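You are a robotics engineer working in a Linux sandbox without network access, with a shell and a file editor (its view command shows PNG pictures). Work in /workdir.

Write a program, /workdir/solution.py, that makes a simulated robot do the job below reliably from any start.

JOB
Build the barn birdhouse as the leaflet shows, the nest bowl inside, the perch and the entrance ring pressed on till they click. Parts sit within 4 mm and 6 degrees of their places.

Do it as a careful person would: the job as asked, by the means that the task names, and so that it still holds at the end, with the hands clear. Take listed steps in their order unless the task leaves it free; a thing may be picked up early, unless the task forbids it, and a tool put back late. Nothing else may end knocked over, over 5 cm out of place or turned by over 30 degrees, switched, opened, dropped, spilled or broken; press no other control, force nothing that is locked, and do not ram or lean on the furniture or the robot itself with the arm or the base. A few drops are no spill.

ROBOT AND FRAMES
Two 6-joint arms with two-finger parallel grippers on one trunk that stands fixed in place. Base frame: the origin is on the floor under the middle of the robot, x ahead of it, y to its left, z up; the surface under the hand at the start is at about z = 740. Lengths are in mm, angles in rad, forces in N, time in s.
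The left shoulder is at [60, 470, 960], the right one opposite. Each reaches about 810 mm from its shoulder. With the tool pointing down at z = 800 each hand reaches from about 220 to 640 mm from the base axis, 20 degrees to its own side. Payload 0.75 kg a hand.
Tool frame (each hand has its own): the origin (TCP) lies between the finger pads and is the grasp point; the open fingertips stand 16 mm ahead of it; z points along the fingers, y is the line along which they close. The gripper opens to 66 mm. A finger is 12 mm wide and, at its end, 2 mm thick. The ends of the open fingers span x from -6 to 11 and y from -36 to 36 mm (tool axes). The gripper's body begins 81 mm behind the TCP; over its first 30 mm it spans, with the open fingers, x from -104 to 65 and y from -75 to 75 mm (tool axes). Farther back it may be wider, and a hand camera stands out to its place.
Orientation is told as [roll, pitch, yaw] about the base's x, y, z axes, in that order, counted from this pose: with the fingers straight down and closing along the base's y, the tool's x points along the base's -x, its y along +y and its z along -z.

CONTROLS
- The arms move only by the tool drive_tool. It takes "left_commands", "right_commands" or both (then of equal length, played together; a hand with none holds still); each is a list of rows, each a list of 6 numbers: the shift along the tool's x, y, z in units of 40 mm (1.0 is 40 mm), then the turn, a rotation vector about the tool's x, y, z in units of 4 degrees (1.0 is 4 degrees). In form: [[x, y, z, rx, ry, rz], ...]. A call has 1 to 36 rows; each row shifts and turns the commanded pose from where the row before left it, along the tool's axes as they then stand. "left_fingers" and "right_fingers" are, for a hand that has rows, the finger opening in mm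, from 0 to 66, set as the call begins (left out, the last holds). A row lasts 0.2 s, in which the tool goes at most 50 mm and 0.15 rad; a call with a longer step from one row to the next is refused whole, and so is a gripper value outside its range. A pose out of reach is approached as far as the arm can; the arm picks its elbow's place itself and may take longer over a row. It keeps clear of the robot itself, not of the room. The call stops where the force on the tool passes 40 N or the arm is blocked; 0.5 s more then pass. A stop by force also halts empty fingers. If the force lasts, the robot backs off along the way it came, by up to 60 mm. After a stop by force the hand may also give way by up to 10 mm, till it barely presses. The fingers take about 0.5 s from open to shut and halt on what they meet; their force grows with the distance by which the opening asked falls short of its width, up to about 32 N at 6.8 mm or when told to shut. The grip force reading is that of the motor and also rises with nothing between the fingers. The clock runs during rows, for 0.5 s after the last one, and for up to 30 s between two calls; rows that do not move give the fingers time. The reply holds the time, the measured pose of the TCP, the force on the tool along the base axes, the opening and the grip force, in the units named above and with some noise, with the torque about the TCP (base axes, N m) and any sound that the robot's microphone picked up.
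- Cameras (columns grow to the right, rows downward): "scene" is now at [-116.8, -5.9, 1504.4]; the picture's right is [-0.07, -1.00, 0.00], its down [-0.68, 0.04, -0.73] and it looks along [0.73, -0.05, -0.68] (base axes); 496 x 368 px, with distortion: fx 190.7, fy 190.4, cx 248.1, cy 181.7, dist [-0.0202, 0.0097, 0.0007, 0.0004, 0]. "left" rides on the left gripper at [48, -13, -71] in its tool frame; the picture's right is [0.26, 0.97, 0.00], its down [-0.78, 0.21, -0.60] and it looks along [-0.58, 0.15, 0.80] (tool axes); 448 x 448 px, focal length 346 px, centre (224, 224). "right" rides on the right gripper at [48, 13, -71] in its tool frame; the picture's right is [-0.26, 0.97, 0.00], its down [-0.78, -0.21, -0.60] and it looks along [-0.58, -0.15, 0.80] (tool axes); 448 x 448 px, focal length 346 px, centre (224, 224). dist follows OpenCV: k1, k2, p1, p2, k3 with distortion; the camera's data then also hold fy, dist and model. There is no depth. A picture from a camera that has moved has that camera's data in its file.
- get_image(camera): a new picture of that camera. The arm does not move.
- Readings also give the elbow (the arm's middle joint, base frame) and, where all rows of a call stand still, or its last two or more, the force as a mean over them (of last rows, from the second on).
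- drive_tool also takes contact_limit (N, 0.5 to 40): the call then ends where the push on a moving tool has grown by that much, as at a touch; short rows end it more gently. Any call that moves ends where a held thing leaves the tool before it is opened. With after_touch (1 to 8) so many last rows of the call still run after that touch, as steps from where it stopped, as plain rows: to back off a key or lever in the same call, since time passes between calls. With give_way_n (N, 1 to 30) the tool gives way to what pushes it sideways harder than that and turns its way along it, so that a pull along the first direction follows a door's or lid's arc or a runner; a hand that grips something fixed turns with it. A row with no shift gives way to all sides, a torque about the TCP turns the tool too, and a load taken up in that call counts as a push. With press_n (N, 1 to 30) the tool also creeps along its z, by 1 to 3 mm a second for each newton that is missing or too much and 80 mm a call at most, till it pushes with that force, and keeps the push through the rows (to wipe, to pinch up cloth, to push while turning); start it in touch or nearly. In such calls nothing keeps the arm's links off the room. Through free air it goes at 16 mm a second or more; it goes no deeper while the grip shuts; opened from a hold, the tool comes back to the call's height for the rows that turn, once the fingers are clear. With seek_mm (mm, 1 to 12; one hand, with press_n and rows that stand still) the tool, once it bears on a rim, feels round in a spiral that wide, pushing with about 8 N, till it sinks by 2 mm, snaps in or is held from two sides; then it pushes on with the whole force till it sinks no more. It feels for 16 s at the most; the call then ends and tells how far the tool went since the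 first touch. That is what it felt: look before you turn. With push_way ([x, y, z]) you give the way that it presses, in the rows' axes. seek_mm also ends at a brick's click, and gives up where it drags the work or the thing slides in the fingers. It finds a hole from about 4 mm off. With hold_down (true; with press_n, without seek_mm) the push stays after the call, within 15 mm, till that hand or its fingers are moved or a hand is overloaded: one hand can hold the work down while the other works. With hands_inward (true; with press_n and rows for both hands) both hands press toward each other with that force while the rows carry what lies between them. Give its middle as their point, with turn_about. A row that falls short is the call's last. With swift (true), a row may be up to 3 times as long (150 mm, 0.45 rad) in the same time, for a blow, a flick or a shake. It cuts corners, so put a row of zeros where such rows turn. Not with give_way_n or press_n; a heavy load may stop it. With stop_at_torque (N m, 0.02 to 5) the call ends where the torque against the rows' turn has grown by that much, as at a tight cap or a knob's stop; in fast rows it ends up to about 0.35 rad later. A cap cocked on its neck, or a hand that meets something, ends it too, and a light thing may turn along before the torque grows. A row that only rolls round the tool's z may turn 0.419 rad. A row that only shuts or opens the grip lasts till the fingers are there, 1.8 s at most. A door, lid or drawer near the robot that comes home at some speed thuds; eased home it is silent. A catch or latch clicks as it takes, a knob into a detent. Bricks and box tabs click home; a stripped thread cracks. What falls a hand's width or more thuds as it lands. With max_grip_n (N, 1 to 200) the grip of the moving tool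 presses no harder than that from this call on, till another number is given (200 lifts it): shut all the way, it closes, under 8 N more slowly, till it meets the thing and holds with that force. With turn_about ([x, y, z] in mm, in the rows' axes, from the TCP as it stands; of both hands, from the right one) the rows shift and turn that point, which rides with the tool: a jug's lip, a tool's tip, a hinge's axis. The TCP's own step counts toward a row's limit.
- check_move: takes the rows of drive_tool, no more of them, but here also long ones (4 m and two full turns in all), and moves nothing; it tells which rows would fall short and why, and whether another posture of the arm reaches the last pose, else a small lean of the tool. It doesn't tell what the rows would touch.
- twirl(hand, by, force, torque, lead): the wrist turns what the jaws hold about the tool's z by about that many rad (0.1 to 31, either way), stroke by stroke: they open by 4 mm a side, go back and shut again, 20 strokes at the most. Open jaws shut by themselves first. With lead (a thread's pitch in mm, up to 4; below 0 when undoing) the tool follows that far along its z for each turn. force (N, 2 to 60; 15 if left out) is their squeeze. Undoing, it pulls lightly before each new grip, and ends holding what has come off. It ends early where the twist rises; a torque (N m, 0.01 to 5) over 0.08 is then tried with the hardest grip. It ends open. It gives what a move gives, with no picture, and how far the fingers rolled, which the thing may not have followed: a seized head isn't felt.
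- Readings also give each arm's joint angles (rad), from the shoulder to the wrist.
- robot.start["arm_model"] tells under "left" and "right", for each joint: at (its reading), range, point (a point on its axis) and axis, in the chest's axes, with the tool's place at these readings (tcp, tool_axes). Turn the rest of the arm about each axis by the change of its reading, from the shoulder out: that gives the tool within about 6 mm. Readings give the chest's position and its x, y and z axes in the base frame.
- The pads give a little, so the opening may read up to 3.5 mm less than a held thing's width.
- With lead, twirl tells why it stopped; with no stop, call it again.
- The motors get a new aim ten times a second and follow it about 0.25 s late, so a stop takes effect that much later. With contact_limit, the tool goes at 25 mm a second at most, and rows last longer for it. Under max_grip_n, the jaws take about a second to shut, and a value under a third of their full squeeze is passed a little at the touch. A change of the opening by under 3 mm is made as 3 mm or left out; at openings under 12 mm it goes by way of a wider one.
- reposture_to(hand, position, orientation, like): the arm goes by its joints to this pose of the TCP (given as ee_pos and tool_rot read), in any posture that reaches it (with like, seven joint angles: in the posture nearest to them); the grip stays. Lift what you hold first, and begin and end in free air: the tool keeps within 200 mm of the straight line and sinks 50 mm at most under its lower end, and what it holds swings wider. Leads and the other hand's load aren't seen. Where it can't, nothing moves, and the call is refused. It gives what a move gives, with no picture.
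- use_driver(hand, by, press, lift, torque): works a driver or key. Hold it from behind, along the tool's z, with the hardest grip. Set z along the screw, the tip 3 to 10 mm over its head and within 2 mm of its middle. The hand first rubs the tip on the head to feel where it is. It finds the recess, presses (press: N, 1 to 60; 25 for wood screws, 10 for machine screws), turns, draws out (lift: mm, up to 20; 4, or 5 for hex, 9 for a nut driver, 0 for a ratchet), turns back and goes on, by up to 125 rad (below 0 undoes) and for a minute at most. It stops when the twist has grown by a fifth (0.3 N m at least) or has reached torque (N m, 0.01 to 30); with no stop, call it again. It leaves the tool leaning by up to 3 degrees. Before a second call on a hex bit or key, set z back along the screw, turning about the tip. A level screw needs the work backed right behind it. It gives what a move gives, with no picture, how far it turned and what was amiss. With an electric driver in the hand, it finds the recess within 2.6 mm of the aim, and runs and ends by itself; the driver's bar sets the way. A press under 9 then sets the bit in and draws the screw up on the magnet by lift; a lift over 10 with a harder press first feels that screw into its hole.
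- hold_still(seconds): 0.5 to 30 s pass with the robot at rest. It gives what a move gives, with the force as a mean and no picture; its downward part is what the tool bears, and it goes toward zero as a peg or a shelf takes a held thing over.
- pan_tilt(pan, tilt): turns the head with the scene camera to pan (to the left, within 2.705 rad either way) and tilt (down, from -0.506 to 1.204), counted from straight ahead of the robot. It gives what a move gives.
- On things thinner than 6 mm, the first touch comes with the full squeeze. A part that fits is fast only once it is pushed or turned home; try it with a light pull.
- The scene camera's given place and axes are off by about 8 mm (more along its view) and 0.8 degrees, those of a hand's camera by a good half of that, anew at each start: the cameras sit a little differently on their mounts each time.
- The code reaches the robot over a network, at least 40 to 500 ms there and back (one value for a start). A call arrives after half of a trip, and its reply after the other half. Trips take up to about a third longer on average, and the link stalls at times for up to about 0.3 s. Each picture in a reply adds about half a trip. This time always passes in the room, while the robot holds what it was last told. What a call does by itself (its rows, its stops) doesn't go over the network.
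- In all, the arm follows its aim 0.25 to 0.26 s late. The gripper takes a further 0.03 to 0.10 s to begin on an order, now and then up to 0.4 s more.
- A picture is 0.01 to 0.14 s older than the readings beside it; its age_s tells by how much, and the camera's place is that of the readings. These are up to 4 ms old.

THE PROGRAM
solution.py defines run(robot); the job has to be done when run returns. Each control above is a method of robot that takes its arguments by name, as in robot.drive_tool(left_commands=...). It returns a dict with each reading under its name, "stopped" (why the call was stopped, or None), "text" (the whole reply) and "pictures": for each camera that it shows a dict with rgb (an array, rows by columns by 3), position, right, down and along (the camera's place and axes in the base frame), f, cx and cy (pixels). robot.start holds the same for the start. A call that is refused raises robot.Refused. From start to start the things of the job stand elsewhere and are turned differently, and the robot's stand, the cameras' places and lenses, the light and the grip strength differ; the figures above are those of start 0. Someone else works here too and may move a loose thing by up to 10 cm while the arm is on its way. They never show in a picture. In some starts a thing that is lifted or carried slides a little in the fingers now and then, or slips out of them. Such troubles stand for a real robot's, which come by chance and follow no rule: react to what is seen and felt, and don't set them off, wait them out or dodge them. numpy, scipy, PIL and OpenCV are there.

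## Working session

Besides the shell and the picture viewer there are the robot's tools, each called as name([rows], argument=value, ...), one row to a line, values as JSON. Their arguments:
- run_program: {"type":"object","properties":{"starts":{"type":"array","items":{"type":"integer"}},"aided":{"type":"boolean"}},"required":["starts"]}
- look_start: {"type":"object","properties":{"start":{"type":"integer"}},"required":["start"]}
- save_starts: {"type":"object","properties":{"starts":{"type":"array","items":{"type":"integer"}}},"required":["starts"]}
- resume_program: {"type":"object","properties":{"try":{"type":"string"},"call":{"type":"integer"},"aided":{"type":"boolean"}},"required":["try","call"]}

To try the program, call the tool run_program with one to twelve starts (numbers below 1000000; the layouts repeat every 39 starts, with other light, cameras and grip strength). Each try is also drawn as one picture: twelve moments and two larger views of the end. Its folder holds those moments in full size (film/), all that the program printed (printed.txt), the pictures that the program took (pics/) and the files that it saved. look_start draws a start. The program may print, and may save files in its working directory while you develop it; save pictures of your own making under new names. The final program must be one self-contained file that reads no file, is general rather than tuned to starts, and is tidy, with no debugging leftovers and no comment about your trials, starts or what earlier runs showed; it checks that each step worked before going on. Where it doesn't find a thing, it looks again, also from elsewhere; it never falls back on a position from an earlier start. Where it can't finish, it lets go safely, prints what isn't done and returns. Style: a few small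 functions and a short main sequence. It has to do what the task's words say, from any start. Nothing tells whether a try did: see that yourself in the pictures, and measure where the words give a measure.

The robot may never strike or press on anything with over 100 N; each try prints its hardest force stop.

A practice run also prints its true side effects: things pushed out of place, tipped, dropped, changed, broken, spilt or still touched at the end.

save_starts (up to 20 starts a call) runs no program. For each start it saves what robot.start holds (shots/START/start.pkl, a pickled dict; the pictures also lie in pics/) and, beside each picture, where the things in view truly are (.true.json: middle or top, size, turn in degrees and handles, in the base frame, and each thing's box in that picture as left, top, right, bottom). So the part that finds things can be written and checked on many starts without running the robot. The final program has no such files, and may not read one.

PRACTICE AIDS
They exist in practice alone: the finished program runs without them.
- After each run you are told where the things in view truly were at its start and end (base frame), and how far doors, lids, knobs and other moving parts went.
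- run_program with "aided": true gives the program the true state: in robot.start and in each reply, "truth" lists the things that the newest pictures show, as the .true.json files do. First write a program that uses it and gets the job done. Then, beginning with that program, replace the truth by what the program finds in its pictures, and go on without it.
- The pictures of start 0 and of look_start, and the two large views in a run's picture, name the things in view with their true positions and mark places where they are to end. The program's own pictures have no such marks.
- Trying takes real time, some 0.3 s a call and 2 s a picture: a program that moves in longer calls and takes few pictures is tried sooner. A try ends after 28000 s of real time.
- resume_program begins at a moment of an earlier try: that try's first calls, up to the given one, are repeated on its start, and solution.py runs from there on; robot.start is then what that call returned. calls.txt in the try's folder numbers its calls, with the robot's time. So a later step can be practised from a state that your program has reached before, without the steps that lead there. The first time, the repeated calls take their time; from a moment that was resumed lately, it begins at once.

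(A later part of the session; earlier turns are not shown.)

```bash
cd /workdir; cat src/sa*.py; cat whole.py devrun.py
```

```text
# ---------------------------------------------------------------- handling the parts

class Lost(Trouble):
    """A part is not where it was thought to be."""


class Handler(Scout):
    """Picks parts up, carries them and puts them down."""

    def behold(self, hand, name, scale=1):
        self.eyes.take(hand)
        self.world.slacken(name, scale)
        return self.eyes.measure(name)

    def pick(self, name, move):
        world, hand, arm, part = self.world, move.hand, self.arms[move.hand], PARTS[name]

        def tool(back):
            return world.pose(name) @ move.grasp @ shift(0, 0, -back)
        self.arms[OTHER[hand]].park()
        arm.travel(backward(hand, tool(BACK_OFF)), part.opening)
        for back in (26, 17) if name == "floor" else (20, 0):
            if not self.behold(hand, name, .7):
                raise Lost(f"the {name} is not where it was")
            arm.glide(tool(back), 7)
        arm.settle(tool(back), PAD, 1)
        if back:
            arm.glide(tool(0), 4)
            log('      entered', to_twist(inv(tool(0)) @ arm.tool()) * [1, 1, 1, 57, 57, 57])
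        width = arm.grip(0) if (inv(tool(0)) @ arm.tool())[2, 3] > -3.5 else 0
        log('gripped', name, width, to_twist(inv(tool(0)) @ arm.tool()) * [1, 1, 1, 57, 57, 57])
        if abs(width - part.width + 1) > 5:
            self.let_go(hand, name)
            raise Trouble(f"the fingers missed the {name}")
        world.put(name, hand, inv(move.grasp), spread(.8, .8))
        arm.load, arm.unladen, self.move = name, arm.sag, move
        arm.glide(shift(0, 0, part.lift) @ arm.tool(), 5, free=False)
        self.check_hold(hand, name, 2)
        log('in hand', name, world.opening[hand], to_twist(shift(-PAD) @ world.pose(name, hand) @ move.grasp @ shift(PAD)) * [1, 1, 1, 57, 57, 57])

    def check_hold(self, hand, name, scale=1):
        if self.world.opening[hand] < 3 or not self.behold(hand, name, scale):
            raise Lost(f"the {name} is not in the fingers")

    def let_go(self, hand, name):
        arm = self.arms[hand]
        arm.sag, arm.load = arm.unladen if arm.load else arm.sag, None
        arm.grip(PARTS[name].opening)
        arm.glide(arm.tool() @ shift(0, 0, -BACK_OFF), 7)

    def set_down(self, hand, name, frame):
        world, arm = self.world, self.arms[hand]

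        def tool(height):
            return shift(0, 0, height) @ frame @ inv(world.pose(name, hand))
        arm.travel(backward(hand, tool(PARTS[name].lift)))
        self.check_hold(hand, name)
        arm.glide(tool(7), 7)
        arm.settle(tool(7), PAD, 2)
        arm.glide(tool(-5), 2, free=False)
        log('set down', to_twist(inv(frame) @ world.pose(name)) * [1, 1, 1, 57, 57, 57])
        reached = world.pose(name)
        yaw = np.degrees(to_twist(reached @ inv(frame))[5])
        self.eyes.rest(name, shift(reached[:2, 3], frame[2, 3]) @ spin(Z, yaw) @ pose(frame[:3, :3]), 2.5, 2.5)
        self.let_go(hand, name)
        if not self.behold(hand, name):
            raise Lost(f"the {name} did not stay where it was put")

    def shift_aside(self, name, site):
        move, frame = relay(self.world, name, site)
        log('relay', name, move.hand, move.ease, frame[:3, 3])
        self.pick(name, move)
        self.set_down(move.hand, name, frame)

    def drag(self, racks, way):
        """Slides the board over the table by one of these empty racks."""
        world = self.world
        hand, grasp = handle(world, racks, way)
        arm = self.arms[hand]

        def tool(back):
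            return world.pose("board") @ grasp @ shift(0, 0, -back)
        self.arms[OTHER[hand]].park()
        arm.travel(backward(hand, tool(BACK_OFF)), RACK_OPENING)
        self.eyes.take(hand)
        self.eyes.measure_all(world.known())
        arm.glide(tool(0), 7)
        arm.settle(tool(0), PAD, 1.5)
        if abs(arm.grip(0) - 19) < 4:
            point = carry(arm.tool(), PAD)
            with contextlib.suppress(Trouble):
                arm.haul(way)
            self.follow_board(point, (carry(arm.tool(), PAD) - point) * [1, 1, 0])
        arm.grip(RACK_OPENING)
        arm.glide(arm.tool() @ shift(0, 0, -BACK_OFF), 7)
        self.locate_board(hand)

    def follow_board(self, point, moved):
        """Notes that a point of the board has moved; pulled off its middle, the board turns as well."""
        board = self.world.pose("board")
        lever = (point - board[:3, 3]) * [1, 1, 0]
        yaw = np.degrees(np.cross(lever, moved)[2] / (lever @ lever + 230 ** 2))
        log('board moved', moved, yaw)
        move = adjoint(inv(board) @ shift(point))
        cover = move @ spread(np.array([3, 3, .2]), np.array([.1, .1, 2])) @ move.T
        self.world.put("board", None, shift(moved) @ about(point, spin(Z, yaw)) @ board, cover)

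    def locate_board(self, hand):
        """Measures the board anew by the house and by what else stands on it."""
        for distance in (330, 270, 300):
            if self.watch(hand, self.world.pose("floor")[:3, 3], distance, -Z) and self.eyes.measure("floor"):
                self.eyes.measure_all(self.world.known())
                return log('board', to_twist(self.world.pose('board')) * [1, 1, 1, 57, 57, 57])
        raise Trouble("the floor is not to be seen")

    def clinch(self, name, hands):
        """Squeezes the perch or the ring home, with one finger behind the gable. True at its snap."""
        hand, grasp = pinching(self.world, name, hands)
        arm, opening, clear = self.arms[hand], PINCHES[name][2], (148 - grasp[2, 3]) / -grasp[2, 2]

        def tool(back):
            return self.world.pose("floor") @ grasp @ shift(0, 0, -back)
        if len(hands) > 1:
            self.arms[OTHER[hand]].park()
        arm.travel(backward(hand, tool(clear)), opening)
        self.behold(hand, "floor")
        self.eyes.measure("front gable")
        arm.glide(tool(0), 7)
        arm.settle(tool(0), PAD, 1)
        if len(hands) == 1: self.eyes.take(hands[0]); self.eyes.take(OTHER[hands[0]])
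        log('clinch', hand, grasp[:3, 2], arm.grip(0), arm.heard, arm.reply[hand + '_gripper_force'], to_twist(inv(tool(0)) @ arm.tool()) * [1, 1, 1, 57, 57, 57])
        snapped = "snap" in arm.heard or "click" in arm.heard
        if len(hands) == 1: self.eyes.take(OTHER[hands[0]])
        arm.grip(opening)
        arm.glide(tool(clear), 8)
        self.world.slacken("floor", 2)
        return snapped


class Fitting:
    """Brings a held part to its place. Motions are told in the mouth's frame, from where the part begins to enter."""

    def __init__(self, builder, name):
        self.builder, self.world, self.name, self.part = builder, builder.world, name, PARTS[name]
        self.hand, self.place = builder.move.hand, self.part.place @ builder.move.turn
        self.arm, self.cameras, self.hosts = builder.arms[self.hand], [self.hand], HOSTS.get(name, ["floor"])
        self.tip = inv(self.place) @ self.part.mouth @ shift(0, 0, -self.part.depth)
        self.hold = self.world.pose(name, self.hand) @ self.tip

    def mouth(self):
        """The mouth's pose, as the parts that form it really stand."""
        frames = [self.world.pose(host) @ inv(self.builder.places[host]) for host in self.hosts]
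        if len(frames) == 1:
            return frames[0] @ self.part.mouth
        ends = [carry(frame, self.part.mouth[:3, 3] + Y * y) for frame, y in zip(frames, (54, -54))]
        return pose((self.world.pose("floor") @ self.part.mouth)[:3, :3], np.mean(ends, 0))

    def tool(self, motion):
        return self.mouth() @ motion @ inv(self.hold)

    def reached(self):
        return inv(self.mouth()) @ self.world.pose(self.name) @ self.tip

    def sunk(self):
        """How deep the part is in, at its highest corner."""
        return -carry(self.reached(), level(rect(*self.part.half * 1.6), 0))[:, 2].max()

    def report(self, tag):
        log(tag, to_twist(self.reached()) * [1, 1, 1, 57, 57, 57], round(self.sunk(), 1))

    def sight(self):
        """Measures the part and the house with the cameras that are on them."""
        world, eyes, seen = self.world, self.builder.eyes, False
        frame = list(dict.fromkeys(["floor", *self.hosts]))
        for name in [*frame, self.name]:
            world.slacken(name, .6 if name == "floor" else 1)
        for hand in self.cameras:
            eyes.take(hand)
            for name in frame:
                eyes.measure(name)
            eyes.measure_all([name for name in self.builder.places if name not in [*frame, self.name, "bowl"]])
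            seen |= eyes.measure(self.name)
        self.report('sight')
        if not seen:
            raise Lost(f"the {self.name} is not to be seen")

    def hover(self, motion, within):
        self.hold = self.world.pose(self.name, self.hand) @ self.tip
        self.arm.glide(self.tool(motion), 4)
        self.arm.settle(self.tool(motion), self.hold[:3, 3], within, self.mouth()[:3, 2])
        self.report('hover')

    def slide(self, motions):
        self.arm.follow(backward(self.hand, [self.tool(motion) for motion in motions]), free=False)
        self.report('slide')
        self.sight()

    def approach(self):
        other, point = OTHER[self.hand], carry(self.mouth(), (0, 0, 14))
        aside = np.sign(self.part.mouth[1, 3]) * (self.name in GABLES)
        self.arm.travel(backward(self.hand, self.tool(shift(0, aside * 14, 24))))
        wish = unit(unit((point - SHOULDER[other]) * [1, 1, 0]) - Z * .5) * .6
        if self.name not in ("bowl", *PINCHES) and self.builder.post(other, point, 200, wish, ignore=[self.name]):
            self.cameras.insert(0, other)
        self.sight()
        self.hover(shift(0, aside * 2, 6), 1.6)

    def circling(self, radius, z):
        angles, twist = np.linspace(0, 4 * np.pi, 20), radius / max(self.part.half.max(), 25)
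        sizes = np.minimum(angles / np.pi, 1) * np.minimum(4 - angles / np.pi, 1)
        return [shift(radius * size * np.cos(angle), radius * size * np.sin(angle), z)
                @ spin(Z, np.degrees(twist * size * np.sin(angle * 1.5)) * .7) for angle, size in zip(angles, sizes)]

    def hook(self):
        """Hangs the ring on its collar by its top, lets it centre itself there, and swings it on."""
        stations = np.array([(2, 1, 8), (2, -2.5, 8), (-1.5, -3, 8), (-1.2, -4, 2), (-.5, -5.5, 1)])
        rows = np.vstack([np.linspace(first, second, 4, False) for first, second in zip(stations, stations[1:])])
        motions = [shift(0, lift, z) @ about((0, 17, 0), spin(X, -tilt)) for lift, z, tilt in rows]
        self.hover(motions[0], .8)
        self.slide(motions[1:])

    def enter(self):
        """Gets the part's end into its mouth: straight, or by feeling round for it."""
        for _ in range(4):
            self.sight()
            if self.name == "ring":
                self.hook()
            else:
                self.hover(shift(0, 0, 1.8), .5)
                self.slide([shift(0, 0, z) for z in np.linspace(1, -3.5, 7)])
            for radius in (1.3, 2.3, 0):
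                if self.sunk() > 1.4:
                    return
                if radius:
                    self.slide(self.circling(radius, -3.5))
            self.arm.glide(self.tool(shift(0, 0, 6)), 3)
        raise Trouble(f"the {self.name} does not go in")

    def seat(self):
        """Slides the part home, or as far as it goes before its snap."""
        depth = self.part.depth - 2 * (self.name in PINCHES)
        for radius, beyond in ((0, 1), (1, 2), (1.8, 4), (2.5, 6)):
            if self.sunk() > depth - 1.6:
                return
            zs = np.linspace(-max(self.sunk(), 3), -depth - beyond, 8)
            self.slide([shift(0, 0, z) for z in zs] + (self.circling(radius, zs[-1]) if radius else []))
        if self.sunk() < depth / 2:
            raise Trouble(f"the {self.name} sticks")

    def release(self):
        reached = self.world.pose(self.name, "floor")
        self.world.put(self.name, "floor", between(reached, self.place, .5), spread(1.5, 1.5))
        self.builder.places[self.name] = self.place
        self.builder.let_go(self.hand, self.name)
        self.sight()


class Builder(Handler):
    """Works through the leaflet, taking up each part from the state that it is in."""

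    def __init__(self, robot):
        super().__init__(robot)
        self.places, self.snapped, self.oriented = {}, set(), set()

    def site(self):
        """Where the floor is, or is to go: near enough for both arms, the path toward the right one."""
        if "floor" in self.places:
            return self.world.pose("floor")
        board = self.world.pose("board")
        return shift(carry(board, (-98, 12 - board[1, 3], 0))[:2], BOARD + 26)

    def in_the_way(self, name):
        world, site = self.world, self.site()
        plot = inv([site @ shift(0, -10, 0)]), np.array([[80, 90, 100]])
        near = distances(carry(world.pose(name), HULLS[name]), plot, False).min()
        return near < 12 or near < 60 and mounting(foreseen(world, name, site), name, site).ease < 2

    def misplaced(self, name):
        part, frame = PARTS[name], self.world.pose(name, "floor")
        middle = shift(SHAPES[name].boxes[0].mean(0))
        mm, degrees = min([gap(frame @ like @ middle, part.place @ middle) for like in part.alike], key=lambda miss: miss[1])
        if len(part.alike) > 4:
            degrees = np.degrees(np.arccos(np.clip(frame[:3, 2] @ part.place[:3, 2], -1, 1)))
        log('off', name, round(mm, 1), round(degrees, 1))
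        return mm > 3.2 + 1.5 * (name in PINCHES and name not in self.snapped) or degrees > 5 + 3 * (name in PINCHES)

    def at_the_brink(self, name):
        return carry(self.world.pose(name, "board"), HULLS[name])[:, 0].min() < -168

    def clear_of(self, hinders):
        """Moves one loose part that hinders aside. True if none does."""
        for name in SMALL:
            if name in self.world.parent and name not in self.places and hinders(name):
                self.busy = name
                self.shift_aside(name, self.site())
                return False
        return True

    def empty_racks(self, side):
        return [name for name in RACKED if name in self.places and RACKED[name][1, 3] * side > 0]

    def drawn(self, side):
        """How far one side of the board has come from where it was."""
        return carry(self.world.pose("board"), Y * side * 220) - carry(self.home, Y * side * 220)

    def fetch(self, name):
        move = mounting(self.world, name, self.site())
        side = np.sign(RACKED[name][1, 3]) if name in RACKED else 0
        log('plan', name, move.hand, round(move.ease, 1), 'z', move.grasp[:3, 2])
        if move.ease < 2.5 and self.empty_racks(side) and norm(self.drawn(side)) < 70:
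            if self.clear_of(self.at_the_brink):
                self.drag(self.empty_racks(side), -X * (50 if move.ease < -10 else 28))
        elif move.ease > 1:
            if name != "floor" or self.clear_of(self.in_the_way):
                self.pick(name, move)
        elif name in LOOSE:
            if name != "floor" or self.clear_of(self.in_the_way):
                self.shift_aside(name, self.site())
        else:
            raise Trouble(f"the {name} is out of reach")

    def return_board(self):
        """Pushes the board back if it was drawn far."""
        for _ in range(4):
            side = max((1, -1), key=lambda side: norm(self.drawn(side)))
            if norm(self.drawn(side)) < 36:
                return
            self.drag(self.empty_racks(side), -self.drawn(side) * [1, 1, 0])
        raise Trouble("the board is not back in its place")

    def fit(self, name):
        if name == "floor":
            self.set_down(self.move.hand, name, self.site())
            self.places[name] = EYE
            return
        fitting = self.f = Fitting(self, name)
        fitting.approach()
        fitting.enter()
        fitting.seat()
        if name == "ring" and self.clinch(name, [OTHER[fitting.hand]]):
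            self.snapped.add(name)
        fitting.release()

    def advance(self, name):
        """Takes the next step with a part. True once it is in place."""
        world = self.world
        self.busy = name
        if name not in world.parent:
            raise Lost(f"the {name} is not to be found")
        elif world.parent[name] in HANDS:
            self.fit(name)
        elif name not in self.places:
            if name in ("perch", "hat") and name not in self.oriented:
                self.orient(name)
                self.oriented.add(name)
            self.fetch(name)
        elif name != "floor" and self.misplaced(name):
            del self.places[name]
        elif name in PINCHES and name not in self.snapped:
            if not self.clinch(name, HANDS):
                raise Trouble(f"the {name} did not click")
            self.snapped.add(name)
        else:
            return True
        return False

    def refind(self, name):
        """Opens the hand that lost a part and looks for the part, first where it last was."""
        world = self.world
        last = [np.r_[world.pose(name)[:2, 3], BOARD + 15]] if name in world.parent else []
        for arm in self.arms.values():
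            if arm.load:
                arm.load, arm.sag = None, arm.unladen
                arm.grip(OPEN)
        if name not in LOOSE:
            raise Trouble(f"the {name} is lost")
        world.forget(name)
        self.places.pop(name, None)
        self.oriented.discard(name)
        self.sweep([name], last)

    def mount(self, name):
        troubles = 0
        for _ in range(20):
            try:
                if self.advance(name):
                    return
            except Trouble as trouble:
                print(f"{name}: {trouble}")
                log('TROUBLE', trouble)
                troubles += 1
                if troubles > 3:
                    raise
                if isinstance(trouble, Lost):
                    self.refind(self.busy)
        raise Trouble(f"the {name} does not get to its place")
import sys; sys.path.insert(0,'/workdir')
from devrun import *
def run(robot):
    r=begin(robot); b=Builder(r)
    try:
        b.survey(); checkpoint(b,'survey')
        for name in PARTS:
            b.mount(name); checkpoint(b,name)
        b.return_board()
        for a in b.arms.values(): a.park()
        print('ALL DONE')
    except Exception as e: log(traceback.format_exc()); print('FAILED',repr(e))
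"""dev wrapper: logging, overlays, checkpoints"""
import sys,os,pickle,time,copy,traceback
sys.path.insert(0,'/workdir')
import bird
from bird import *
np.set_printoptions(precision=2,suppress=True,linewidth=190)
class Proxy:
    def __init__(s,robot,n=0): s._r=robot; s.n=n; s.start=robot.start; s.Refused=robot.Refused; s.t=0; s.last=None
    def __getattr__(s,k):
        f=getattr(s._r,k)
        def call(**kw):
            s.n+=1; r=f(**kw); s.t=r.get('time',s.t); s.last=r
            if r.get('stopped') or r.get('heard') or 'out of reach' in r.get('text',''): log('  !!',k,r.get('stopped'),r.get('heard'),r['text'][:260].replace('\n',' | '))
            if k!='get_image':
                h='left' if 'left_commands' in kw or kw.get('hand')=='left' else 'right'
                print(s.n,f'{s.t:.1f}',k,h,len(kw.get(h+'_commands',[])),np.round(r[h+'_ee_pos'],1),'F',np.round(r[h+'_ft_force'],0),'w',r[h+'_gripper_width'],'q',np.round(backward(h,read_pose(r,h)),3).tolist(),file=CALLF,flush=True)
            return r
        return call
P=[None]; SH=[0]
def log(*a):
    print(f'[{P[0].n} {P[0].t:.0f}s]',*a,file=LOGF,flush=True)
bird.log=log
def snap(world):
    w=copy.copy(world); w.state=world.state.copy(); w.cover=world.cover.astype(np.float64).copy()
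    for k in ('parent','base','read','opening'): setattr(w,k,dict(getattr(world,k)))
    return w
_take=Eyes.take
def take(s,camera):
    _take(s,camera); SH[0]=P[0].n
    s.rec=dict(n=P[0].n,data=P[0].last['pictures'][camera],camera=camera,cast=s.cast[camera].copy(),before=snap(s.world),fits=[],truth=P[0].last.get('truth'),mount=s.mount)
    dump(s)
def dump(s):
    s.rec['after']=snap(s.world); pickle.dump(s.rec,open(f'look_{s.rec["n"]:04d}.pkl','wb'))
Eyes.take=take
_measure=Eyes.measure
def measure(s,name,*a,**k):
    s.last=None; p0=s.world.pose(name,s.eye) if name in s.world.parent else None
    ok=_measure(s,name,*a,**k); f=s.last
    if f is not None:
        g=gap(p0,f.frame)
        log(f'    {s.eye[0]} {name}: {"ok" if ok else "NO"} q{f.quality:.2f} f{f.fill:.2f} n{f.count} s{f.surprise:.1f} d{g[0]:.1f}/{g[1]:.1f}'+(f' x{-s.scale}' if s.scale else ''))
        s.rec['fits'].append((name,f.frame,ok,f.quality)); dump(s)
    return ok
Eyes.measure=measure
_spot=Eyes.spot
def spot(s,name,*a,**k):
    t=time.time(); ok=_spot(s,name,*a,**k)
    if ok:
        F=s.world.pose(name); log(f'    {s.eye[0]} spot {name}: {F[:3,3].round(0)} yaw {np.degrees(np.arctan2(F[1,0],F[0,0])):.0f} ({time.time()-t:.1f}s)')
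        s.rec['fits'].append((name,s.world.pose(name,s.eye),ok,0)); dump(s)
    return ok
Eyes.spot=spot
def checkpoint(b,tag=''):
    r=b.robot; b.robot=b.eyes.robot=None
    for a in b.arms.values(): a.robot=None
    pickle.dump(b,open(f'ck_{r.n:04d}.pkl','wb')); attach(b,r); log('== checkpoint',tag)
def attach(b,r):
    b.robot=b.eyes.robot=r
    for a in b.arms.values(): a.robot=r
def begin(robot,n=0):
    global LOGF,CALLF
    CALLF=open('moves.txt','w'); LOGF=open('log.txt','w'); P[0]=Proxy(robot,n); return P[0]
def resume(robot,folder,n):
    r=begin(robot,n); b=pickle.load(open(f'/workdir/runs/{folder}/ck_{n:04d}.pkl','rb')); attach(b,r)
    for a in b.arms.values():
        if not hasattr(a,'sag'): a.sag=a.lags.mean(0); a.drag=DRAG; a.unladen=a.sag
    if not hasattr(b,'places'): b.places={'floor':EYE,**{n:b.world.base[n] for n in b.world.known() if b.world.parent[n]=='floor'}}
    return b
```

```bash
cd /workdir; cat src/s8*.py src/s9*.py
```

```text
# ---------------------------------------------------------------- grasps, places and plans

BACK_OFF, RACK_OPENING = 45, 42
LEANS = (-55, -45, -35, -20, 0, 10, 20, 30, 38, 45)


def holds(points, leans=LEANS, yaws=(0,), liked=20, base=EYE):
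    """Tool poses in a part's frame that close along its y and lean about it, with a cost for each."""
    return [(base @ spin(Z, yaw) @ pose(DOWN, point) @ spin(Y, lean) @ shift(-PAD), abs(lean - liked) / 15 + .7 * k)
            for yaw in yaws for k, point in enumerate(points) for lean in leans]


class Part:
    """How a part is held, and where and how it goes in. Place and mouth are in the floor's frame.

    Spare grasps serve only to move the part about on the board."""

    def __init__(self, width, grasps, alike, place, mouth, depth, half, play=24, lift=32, spare=()):
        self.width, self.opening, self.lift = width, min(width + play, OPEN), lift
        self.grasps, self.costs = map(np.array, zip(*grasps, *spare))
        self.spare = np.arange(len(self.grasps)) >= len(grasps)
        self.alike = np.array([spin(Z, yaw) for yaw in range(0, 360, alike)])
        self.place, self.mouth, self.depth, self.half = place, mouth, depth, np.array(half)


def wall_part(x):
    grasps = holds([(5, 0, 86), (25, 0, 86)], range(10, 71, 10), liked=40)
    return Part(8, grasps, 180, shift(x, 0, 0) @ spin(Z, 90), shift(x, 0, 0), TAB, (4, 28))


def gable_part(y, alike):
    grasps = holds([(29, 0, 104), (42, 0, 96)], range(10, 81, 10), range(0, alike, 180), 45)
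    return Part(8, grasps, alike, shift(0, y, 0), shift(0, y, 0), TAB, (36, 4), play=30)


def panel_part(side):
    def on_slope(along, out):
        x, z = EAVE + along * UPHILL + out * OUTWARD
        return shift(side * x, 0, z) @ spin(Y, side * SLOPE)
    grasps = holds([(69, 0, 14), (69, 0, 0)], range(30, 91, 10), liked=55)
    place = on_slope(20.65, 4) @ spin(Y, -side * 90) @ spin(Z, 90)
    return Part(8, grasps, 180, place, on_slope(24.85, 11), 11, (8, 58))


def on_front(out, z):
    return shift(0, -58 - out, z) @ UPRIGHT


def on_ridge(z, yaw=0):
    return shift(0, 0, NOTCH + z) @ spin(Z, yaw)


CROSSWISE = spin(Z, 90)
PARTS = {
    "floor": Part(29, holds([(0, -33.3, -2), (0, 33.3, -2)], LEANS[2:-1], range(0, 360, 90), 10), 360, EYE, EYE, 0, (0, 0), play=11, lift=45),
    "bowl": Part(50, holds([(0, 0, 24)]), 10, shift(0, 0, -14), EYE, 14, (21, 21)),
    "far wall": wall_part(54), "near wall": wall_part(-54),
    "flower gable": gable_part(54, 180), "front gable": gable_part(-54, 360),
    "perch": Part(13, holds([(8, 0, 2.5)], (30, 38), (0,), 38, spin(Y, -90))
                  + holds([(-8, 0, 2.5)], (-55, -48), (180,), 0, spin(Y, -90)), 15,
                  on_front(18, PEG), on_front(8.8, PEG), 8.8, (3, 3),
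                  spare=holds([(0, 0, 2.5)], LEANS[2:], (0, 180), 10, spin(Y, -90))),
    "ring": Part(48, holds([(0, 0, 2.5)], liked=0), 15, on_front(6, HOLE), on_front(6, HOLE), 6, (17, 17)),
    "beam": Part(13, holds([(x, 0, 15) for x in (0, 25, -25, 50, -50)], base=CROSSWISE), 180,
                 on_ridge(0), on_ridge(11), 11, (7, 58), spare=holds([(2.5, 0, 33)], (35, 45, 55, 68, 80), liked=0)),
    "first panel": panel_part(1), "second panel": panel_part(-1),
    "cupola": Part(28, holds([(0, 0, 17)]), 90, on_ridge(24), on_ridge(35), 11, (5, 5)),
    "hat": Part(26, holds([(0, 0, 16.5)], yaws=(0, 90)), 180, on_ridge(52), on_ridge(59), 7, (5, 5)),
    "vane": Part(49, holds([(0, 1, 31)], base=CROSSWISE) + holds([(0, -1, 31)], base=inv(CROSSWISE)), 360,
                 on_ridge(75.5, 180), on_ridge(75.5), 12.7, (6, 3)),
}


GABLES = ["flower gable", "front gable"]
HOSTS = {"perch": GABLES[1:], "ring": GABLES[1:], "beam": GABLES, "first panel": GABLES, "second panel": GABLES,
         "cupola": ["beam"], "hat": ["cupola"], "vane": ["hat"]}
# For the parts that click: the middle of the squeeze, how far the fingers stay back from it, and their opening.
PINCHES = {"perch": ((0, -73, PEG), 2, OPEN), "ring": ((0, -61, HOLE), 21, 42)}


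def pinching(world, name, hands):
    """The hand and the tool's pose on the floor for squeezing a part home against the front gable."""
    (point, short, opening), options = PINCHES[name], []
    for hand, (grasp, cost) in itertools.product(hands, holds([(0, 0, 0)], range(-50, 51, 5), (0, 180), 0, shift(point))):
        grasp = grasp @ shift(0, 0, -short)
        joints = backward(hand, [world.pose("floor") @ grasp @ shift(0, 0, -back) for back in (0, 25, 50)])
        clear = Room(world, hand, [name], PARK[OTHER[hand]] if len(hands) > 1 else None).clearance(joints, opening).min()
        options.append((min(leeway(joints).min() * 30, clear * 2, 8) - cost, len(options), hand, grasp))
    return max(options)[2:]


def ease(world, name, frame, way=Z * 30, rough=False):
    """How much room (mm) there is to hold a part at a pose, by hand, like pose and grasp; negative if none."""
    part, values = PARTS[name], []
    tools = (frame @ part.alike)[:, None] @ part.grasps
    for hand in HANDS:
        joints = backward(hand, np.stack([tools, tools @ shift(0, 0, -BACK_OFF), shift(way) @ tools], 2))
        value = np.minimum(leeway(joints).min(2) * 80, 12)
        if not rough and (value > 0).any():
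            clear = Room(world, hand, [name], PARK[OTHER[hand]]).clearance(joints[value > 0].reshape(-1, 6), part.opening)
            value[value > 0] = np.minimum(value[value > 0], clear.reshape(-1, 3).min(1) * 3)
        awkward = (joints[:, :, 0, [3, 5]] ** 2).sum(-1) / 30 + np.maximum(1.1 - joints[..., 2].min(2), 0)
        values.append(value / (1 + awkward))
    return np.array(values)


def ease_at_place(world, name, site):
    part = PARTS[name]
    way = (site @ part.mouth)[:3, 2] * (part.depth + 15)
    return np.where(part.spare, -20, ease(world, name, site @ part.place, way))


class Move:
    """The easiest hand and grasp for carrying a part, from the ease at both ends."""

    def __init__(self, name, picking, placing):
        part, value = PARTS[name], np.minimum(picking.max(1), placing.max(1))
        side, grasp = np.unravel_index((value - part.costs + 20 * (value > 1) + 10 * (value > 2.5)).argmax(), value.shape)
        like = part.alike[picking[side, :, grasp].argmax()]
        self.ease, self.hand, self.grasp = value[side, grasp], HANDS[side], like @ part.grasps[grasp]
        self.turn = part.alike[placing[side, :, grasp].argmax()] @ inv(like)


def mounting(world, name, site):
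    return Move(name, ease(world, name, world.pose(name)), ease_at_place(world, name, site))


def foreseen(world, name, site):
    """The world as it will be when a part's turn comes."""
    future = copy.deepcopy(world)
    for earlier in itertools.takewhile(lambda other: other != name, PARTS):
        future.put(earlier, None, site @ PARTS[earlier].place, 0)
    return future


def crowded(world, name, rest, stands, margin):
    """Whether anything is within the margin round a part that rests on the board at each of these stands."""
    flat = carry(rest, HULLS[name])
    spans = zip(flat.min(0)[:2] - margin + 8, flat.max(0)[:2] + margin - 8)
    grid = level(list(itertools.product(*[np.linspace(a, b, 2 + int((b - a) / 16)) for a, b in spans])), 9)
    points = grid @ stands[:, :3, :3].transpose(0, 2, 1) + stands[:, None, :3, 3]
    return distances(points, world.obstacles([name], ground=False), ground=False).min(1) < 8


def resting_places(world, name, rest, site):
    """Free poses on the board for a loose part."""
    spots = np.array([shift(x, y, 0) for x in range(-140, 141, 20) for y in range(-375, 376, 25)])
    yaws = np.array([spin(Z, yaw) for yaw in range(0, 1 if name in ("bowl", "ring") else 360, 30)])
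    stands = (spots[:, None] @ yaws).reshape(-1, 4, 4)
    corners = np.array(list(itertools.product(*carry(rest, SHAPES[name].boxes[0]).T)))
    corners = corners @ stands[:, :3, :3].transpose(0, 2, 1) + stands[:, None, :3, 3]
    stands = world.pose("board") @ stands[(np.abs(corners[..., :2]) < [190 if name == "floor" else 162, 392]).all((1, 2))]
    if name == "floor":
        return stands[~crowded(world, name, rest, stands, 10)] @ rest
    stands = stands[~crowded(world, name, rest, stands, 16)]
    return stands[~crowded(foreseen(world, name, site), name, rest, stands, 16)] @ rest


def relays(world, name, rest, site, goal):
    """Moves to resting places, each with the lesser of its own ease and that of going on to the goal."""
    source, future = world.pose(name), foreseen(world, name, site)
    picking, near, ranked = ease(world, name, source), site if name == "floor" else source, []
    for frame in sorted(resting_places(world, name, rest, site), key=lambda frame: np.dot(gap(frame, near), (1, .5)))[:900]:
        there = ease(world, name, frame, rough=True).max(1)
        first, second = np.minimum(picking.max(1), there).max(), np.minimum(there, goal.max(1)).max()
        if first > 1:
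            ranked.append((-min(first, second, 8), len(ranked), frame))
    for _, rank, frame in sorted(ranked)[:60]:
        move = Move(name, picking, ease(world, name, frame))
        if move.ease > 1:
            value = min(move.ease, Move(name, ease(future, name, frame), goal).ease)
            yield value, -rank, move, frame @ move.turn
            if value > 6:
                return


def relay(world, name, site):
    """A move to a resting place from which a part gets on more easily. Gives the move and the pose."""
    goal = ease_at_place(foreseen(world, name, site), name, site)
    options = list(relays(world, name, LOOSE[name][2][0], site, goal))
    if not options and name == "beam":
        raising = np.where(PARTS[name].spare & (PARTS[name].costs < 4), 12, -20) + 0 * goal
        options = list(relays(world, name, shift(0, 0, 7) @ spin(Y, 90), site, raising))
    if not options:
        raise Trouble(f"the {name} is out of reach")
    return max(options)[2:]


def handle(world, racks, way):
    """The hand and the tool's pose on the board for sliding the board along a way by one of these racks."""
    options = []
    for rack, hand in itertools.product(racks, HANDS):
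        base, end = shift(RACKED[rack][:2, 3], 0) @ CROSSWISE, RACKS[rack][1] / 2 - 12
        grasps, costs = map(np.array, zip(*holds([(0, 0, 10), (end, 0, 10)], LEANS[4:], (0, 180), 20, base)))
        tools, room = world.pose("board") @ grasps, Room(world, hand, rival=PARK[OTHER[hand]])
        joints = backward(hand, np.stack([tools, shift(way * 1.6) @ tools, tools @ shift(0, 0, -BACK_OFF)], 1))
        for grasp, cost, rows in zip(grasps, costs, joints):
            clear = room.clearance(rows[::2], RACK_OPENING).min()
            options.append((min(leeway(rows).min() * 40, clear * 4, 14) - cost, len(options), hand, grasp))
    if max(options)[0] < 0:
        raise Trouble("the board can't be moved")
    return max(options)[2:]


VIEWS = np.array([spin(Z, azimuth) @ spin(Y, 90 + elevation) @ spin(Z, roll) for azimuth in range(0, 360, 15)
                  for elevation in (12, 25, 38, 50, 62, 75) for roll in range(0, 360, 30)])


def vantages(world, hand, point, distance, wish, unlike=(), ignore=()):
    """Postures with a free view of a point, best first: along the wished direction, and unlike earlier ones."""
    reaches = [shift(point) @ VIEWS @ shift(0, 0, -distance * scale) for scale in (1, 1.3)]
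    cameras = np.vstack(reaches) @ spin(X, -11)
    joints = backward(hand, cameras @ inv(world.pose(hand + " eye", hand)))
    cost = norm(unit(point - cameras[:, :3, 3]) - unit(wish), axis=1) * norm(wish) * 1500
    cost += norm((joints - world.joints(hand)) * LEVERS, axis=1) * .4 + np.repeat([0, 250], len(VIEWS))
    if len(unlike):
        cost -= norm((joints[:, None] - unlike) * [1.5, 1.5, 1.5, 1, 1.5, .6], axis=2).min(1) * 500
    room, sight = Room(world, hand), Room(world, hand, ignore)
    for k in sorted(np.flatnonzero(leeway(joints) > .06), key=cost.__getitem__):
        ray = point + np.outer(np.linspace(25, distance * .8, 20), unit(cameras[k, :3, 3] - point))
        if sight.free(ray).min() > 4 and room.clearance(joints[k], OPEN)[0] > 28:
            yield joints[k]

# ---------------------------------------------------------------- finding the parts

SMALL = ("beam", "bowl", "hat", "ring", "cupola", "perch")
SWEEPS = [(-60, -290), (-60, 290), (-80, 150), (-80, -100), (110, -90), (110, 60), (90, 330), (-150, 380),
          (-150, -380), (60, -380), (170, 250)]


class Scout:
    """Moves the hand cameras about to calibrate the arms and to find things."""

    def __init__(self, robot):
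        self.robot, self.world = robot, World()
        self.arms = {hand: Arm(robot, self.world, hand) for hand in HANDS}
        self.eyes = Eyes(robot, self.world)

    def post(self, hand, point, distance, wish, unlike=(), ignore=()):
        """Turns a hand's camera on a point. False where the arm can't get a view."""
        for joints in itertools.islice(vantages(self.world, hand, point, distance, wish, unlike, ignore), 3):
            with contextlib.suppress(Trouble):
                self.arms[hand].travel(joints, OPEN)
                return True
        return False

    def watch(self, hand, *view, **options):
        if self.post(hand, *view, **options):
            self.eyes.take(hand)
            return True
        return False

    def nearer(self, point):
        """The hand on a point's side; the other arm is parked."""
        hand = "left" if point[1] > 0 else "right"
        self.arms[OTHER[hand]].park()
        return hand

    def overview(self):
        """Finds the board and the floor with the head's camera."""
        for arm in self.arms.values():
            arm.park()
        for pan, tilt in ((0, .9), (-.25, .8), (.25, 1)):
            self.robot.pan_tilt(pan=pan, tilt=tilt)
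            self.eyes.take("scene")
            if self.eyes.spot("board") and self.eyes.spot("floor"):
                for name, frame in RACKED.items():
                    self.world.put(name, "board", frame, spread(.8, 1))
                return
        raise Trouble("the board or the floor is not in sight")

    def calibrate(self, hand):
        """Views the floor from unlike postures, which tells the arm's errors."""
        used = []
        self.arms[OTHER[hand]].park()
        for distance in (300, 250, 280, 230, 250):
            if self.watch(hand, self.world.pose("floor")[:3, 3], distance, -Z * .4, used):
                used.append(self.world.joints(hand))
                if self.eyes.measure("floor", [0]) or self.eyes.spot("floor"):
                    self.eyes.measure_all([name for name in self.world.known() if name != "floor"])
                    for name in self.missing(SMALL) * (len(used) > 2):
                        self.eyes.spot(name)

    def missing(self, names):
        return [name for name in names if name not in self.world.parent]

    def sweep(self, names, first=()):
        """Looks over the board place by place, and then closer at what was glimpsed, till these things are found."""
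        places = [*first, *carry(self.world.pose("board"), level(SWEEPS, 15))]
        glimpsed = []
        for point in places:
            if self.missing(names) and self.watch(self.nearer(point), point, 290, -Z, ignore=SHAPES):
                self.eyes.measure_all(self.world.known())
                for name in self.missing(names):
                    if not self.eyes.spot(name):
                        glimpsed += [(name, place) for place in self.eyes.glimpses(name)]
        for k, (name, point) in enumerate(glimpsed[:12]):
            again = any(norm(point - other) < 30 for _, other in glimpsed[:k])
            wish = -Z + unit(point - SHOULDER[HANDS[int(point[1] < 0)]]) * again
            if self.missing([name]) and self.watch(self.nearer(point), point, 190, wish):
                self.eyes.spot(name)

    def orient(self, name):
        """Tells which way round the perch or the hat lies, by the dark of its socket or slot."""
        world, eyes = self.world, self.eyes
        frame = world.pose(name)
        for side in (1, -1, 0):
            wish = -Z if name == "hat" else frame[:3, 2] * side - Z * .6
            if self.watch(self.nearer(frame[:3, 3]), frame[:3, 3], 150, wish * 2, ignore=[name]) and eyes.measure(name):
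                toward = unit(world.pose(eyes.eye, name)[:3, 3])[2]
                if name == "hat":
                    marks, flip = [level(np.outer([-5, 5], way), 23.5) for way in np.eye(2)], spin(Z, 90)
                else:
                    marks, flip = [level(circle(radius), np.sign(toward) * 18) for radius in (1.2, 4.3)], spin(X, 180)
                seen = [eyes.picture.project(carry(world.pose(name, eyes.eye), points)) for points in marks]
                inner, outer = [np.median(sample(eyes.picture.tint, pixels[None])[..., 0]) for pixels in seen]
                log('orient', name, toward, inner, outer)
                if abs(toward) > .45:
                    right = inner < outer if name == "hat" else (inner < outer - .15) == (toward < 0)
                    return eyes.rest(name, world.pose(name) @ (EYE if right else flip), 1, 2)
        raise Trouble(f"it can't be seen which way the {name} lies")

    def survey(self):
        self.overview()
        for hand in HANDS:
            self.calibrate(hand)
        self.sweep(SMALL)
        self.home = self.world.pose("board")
```

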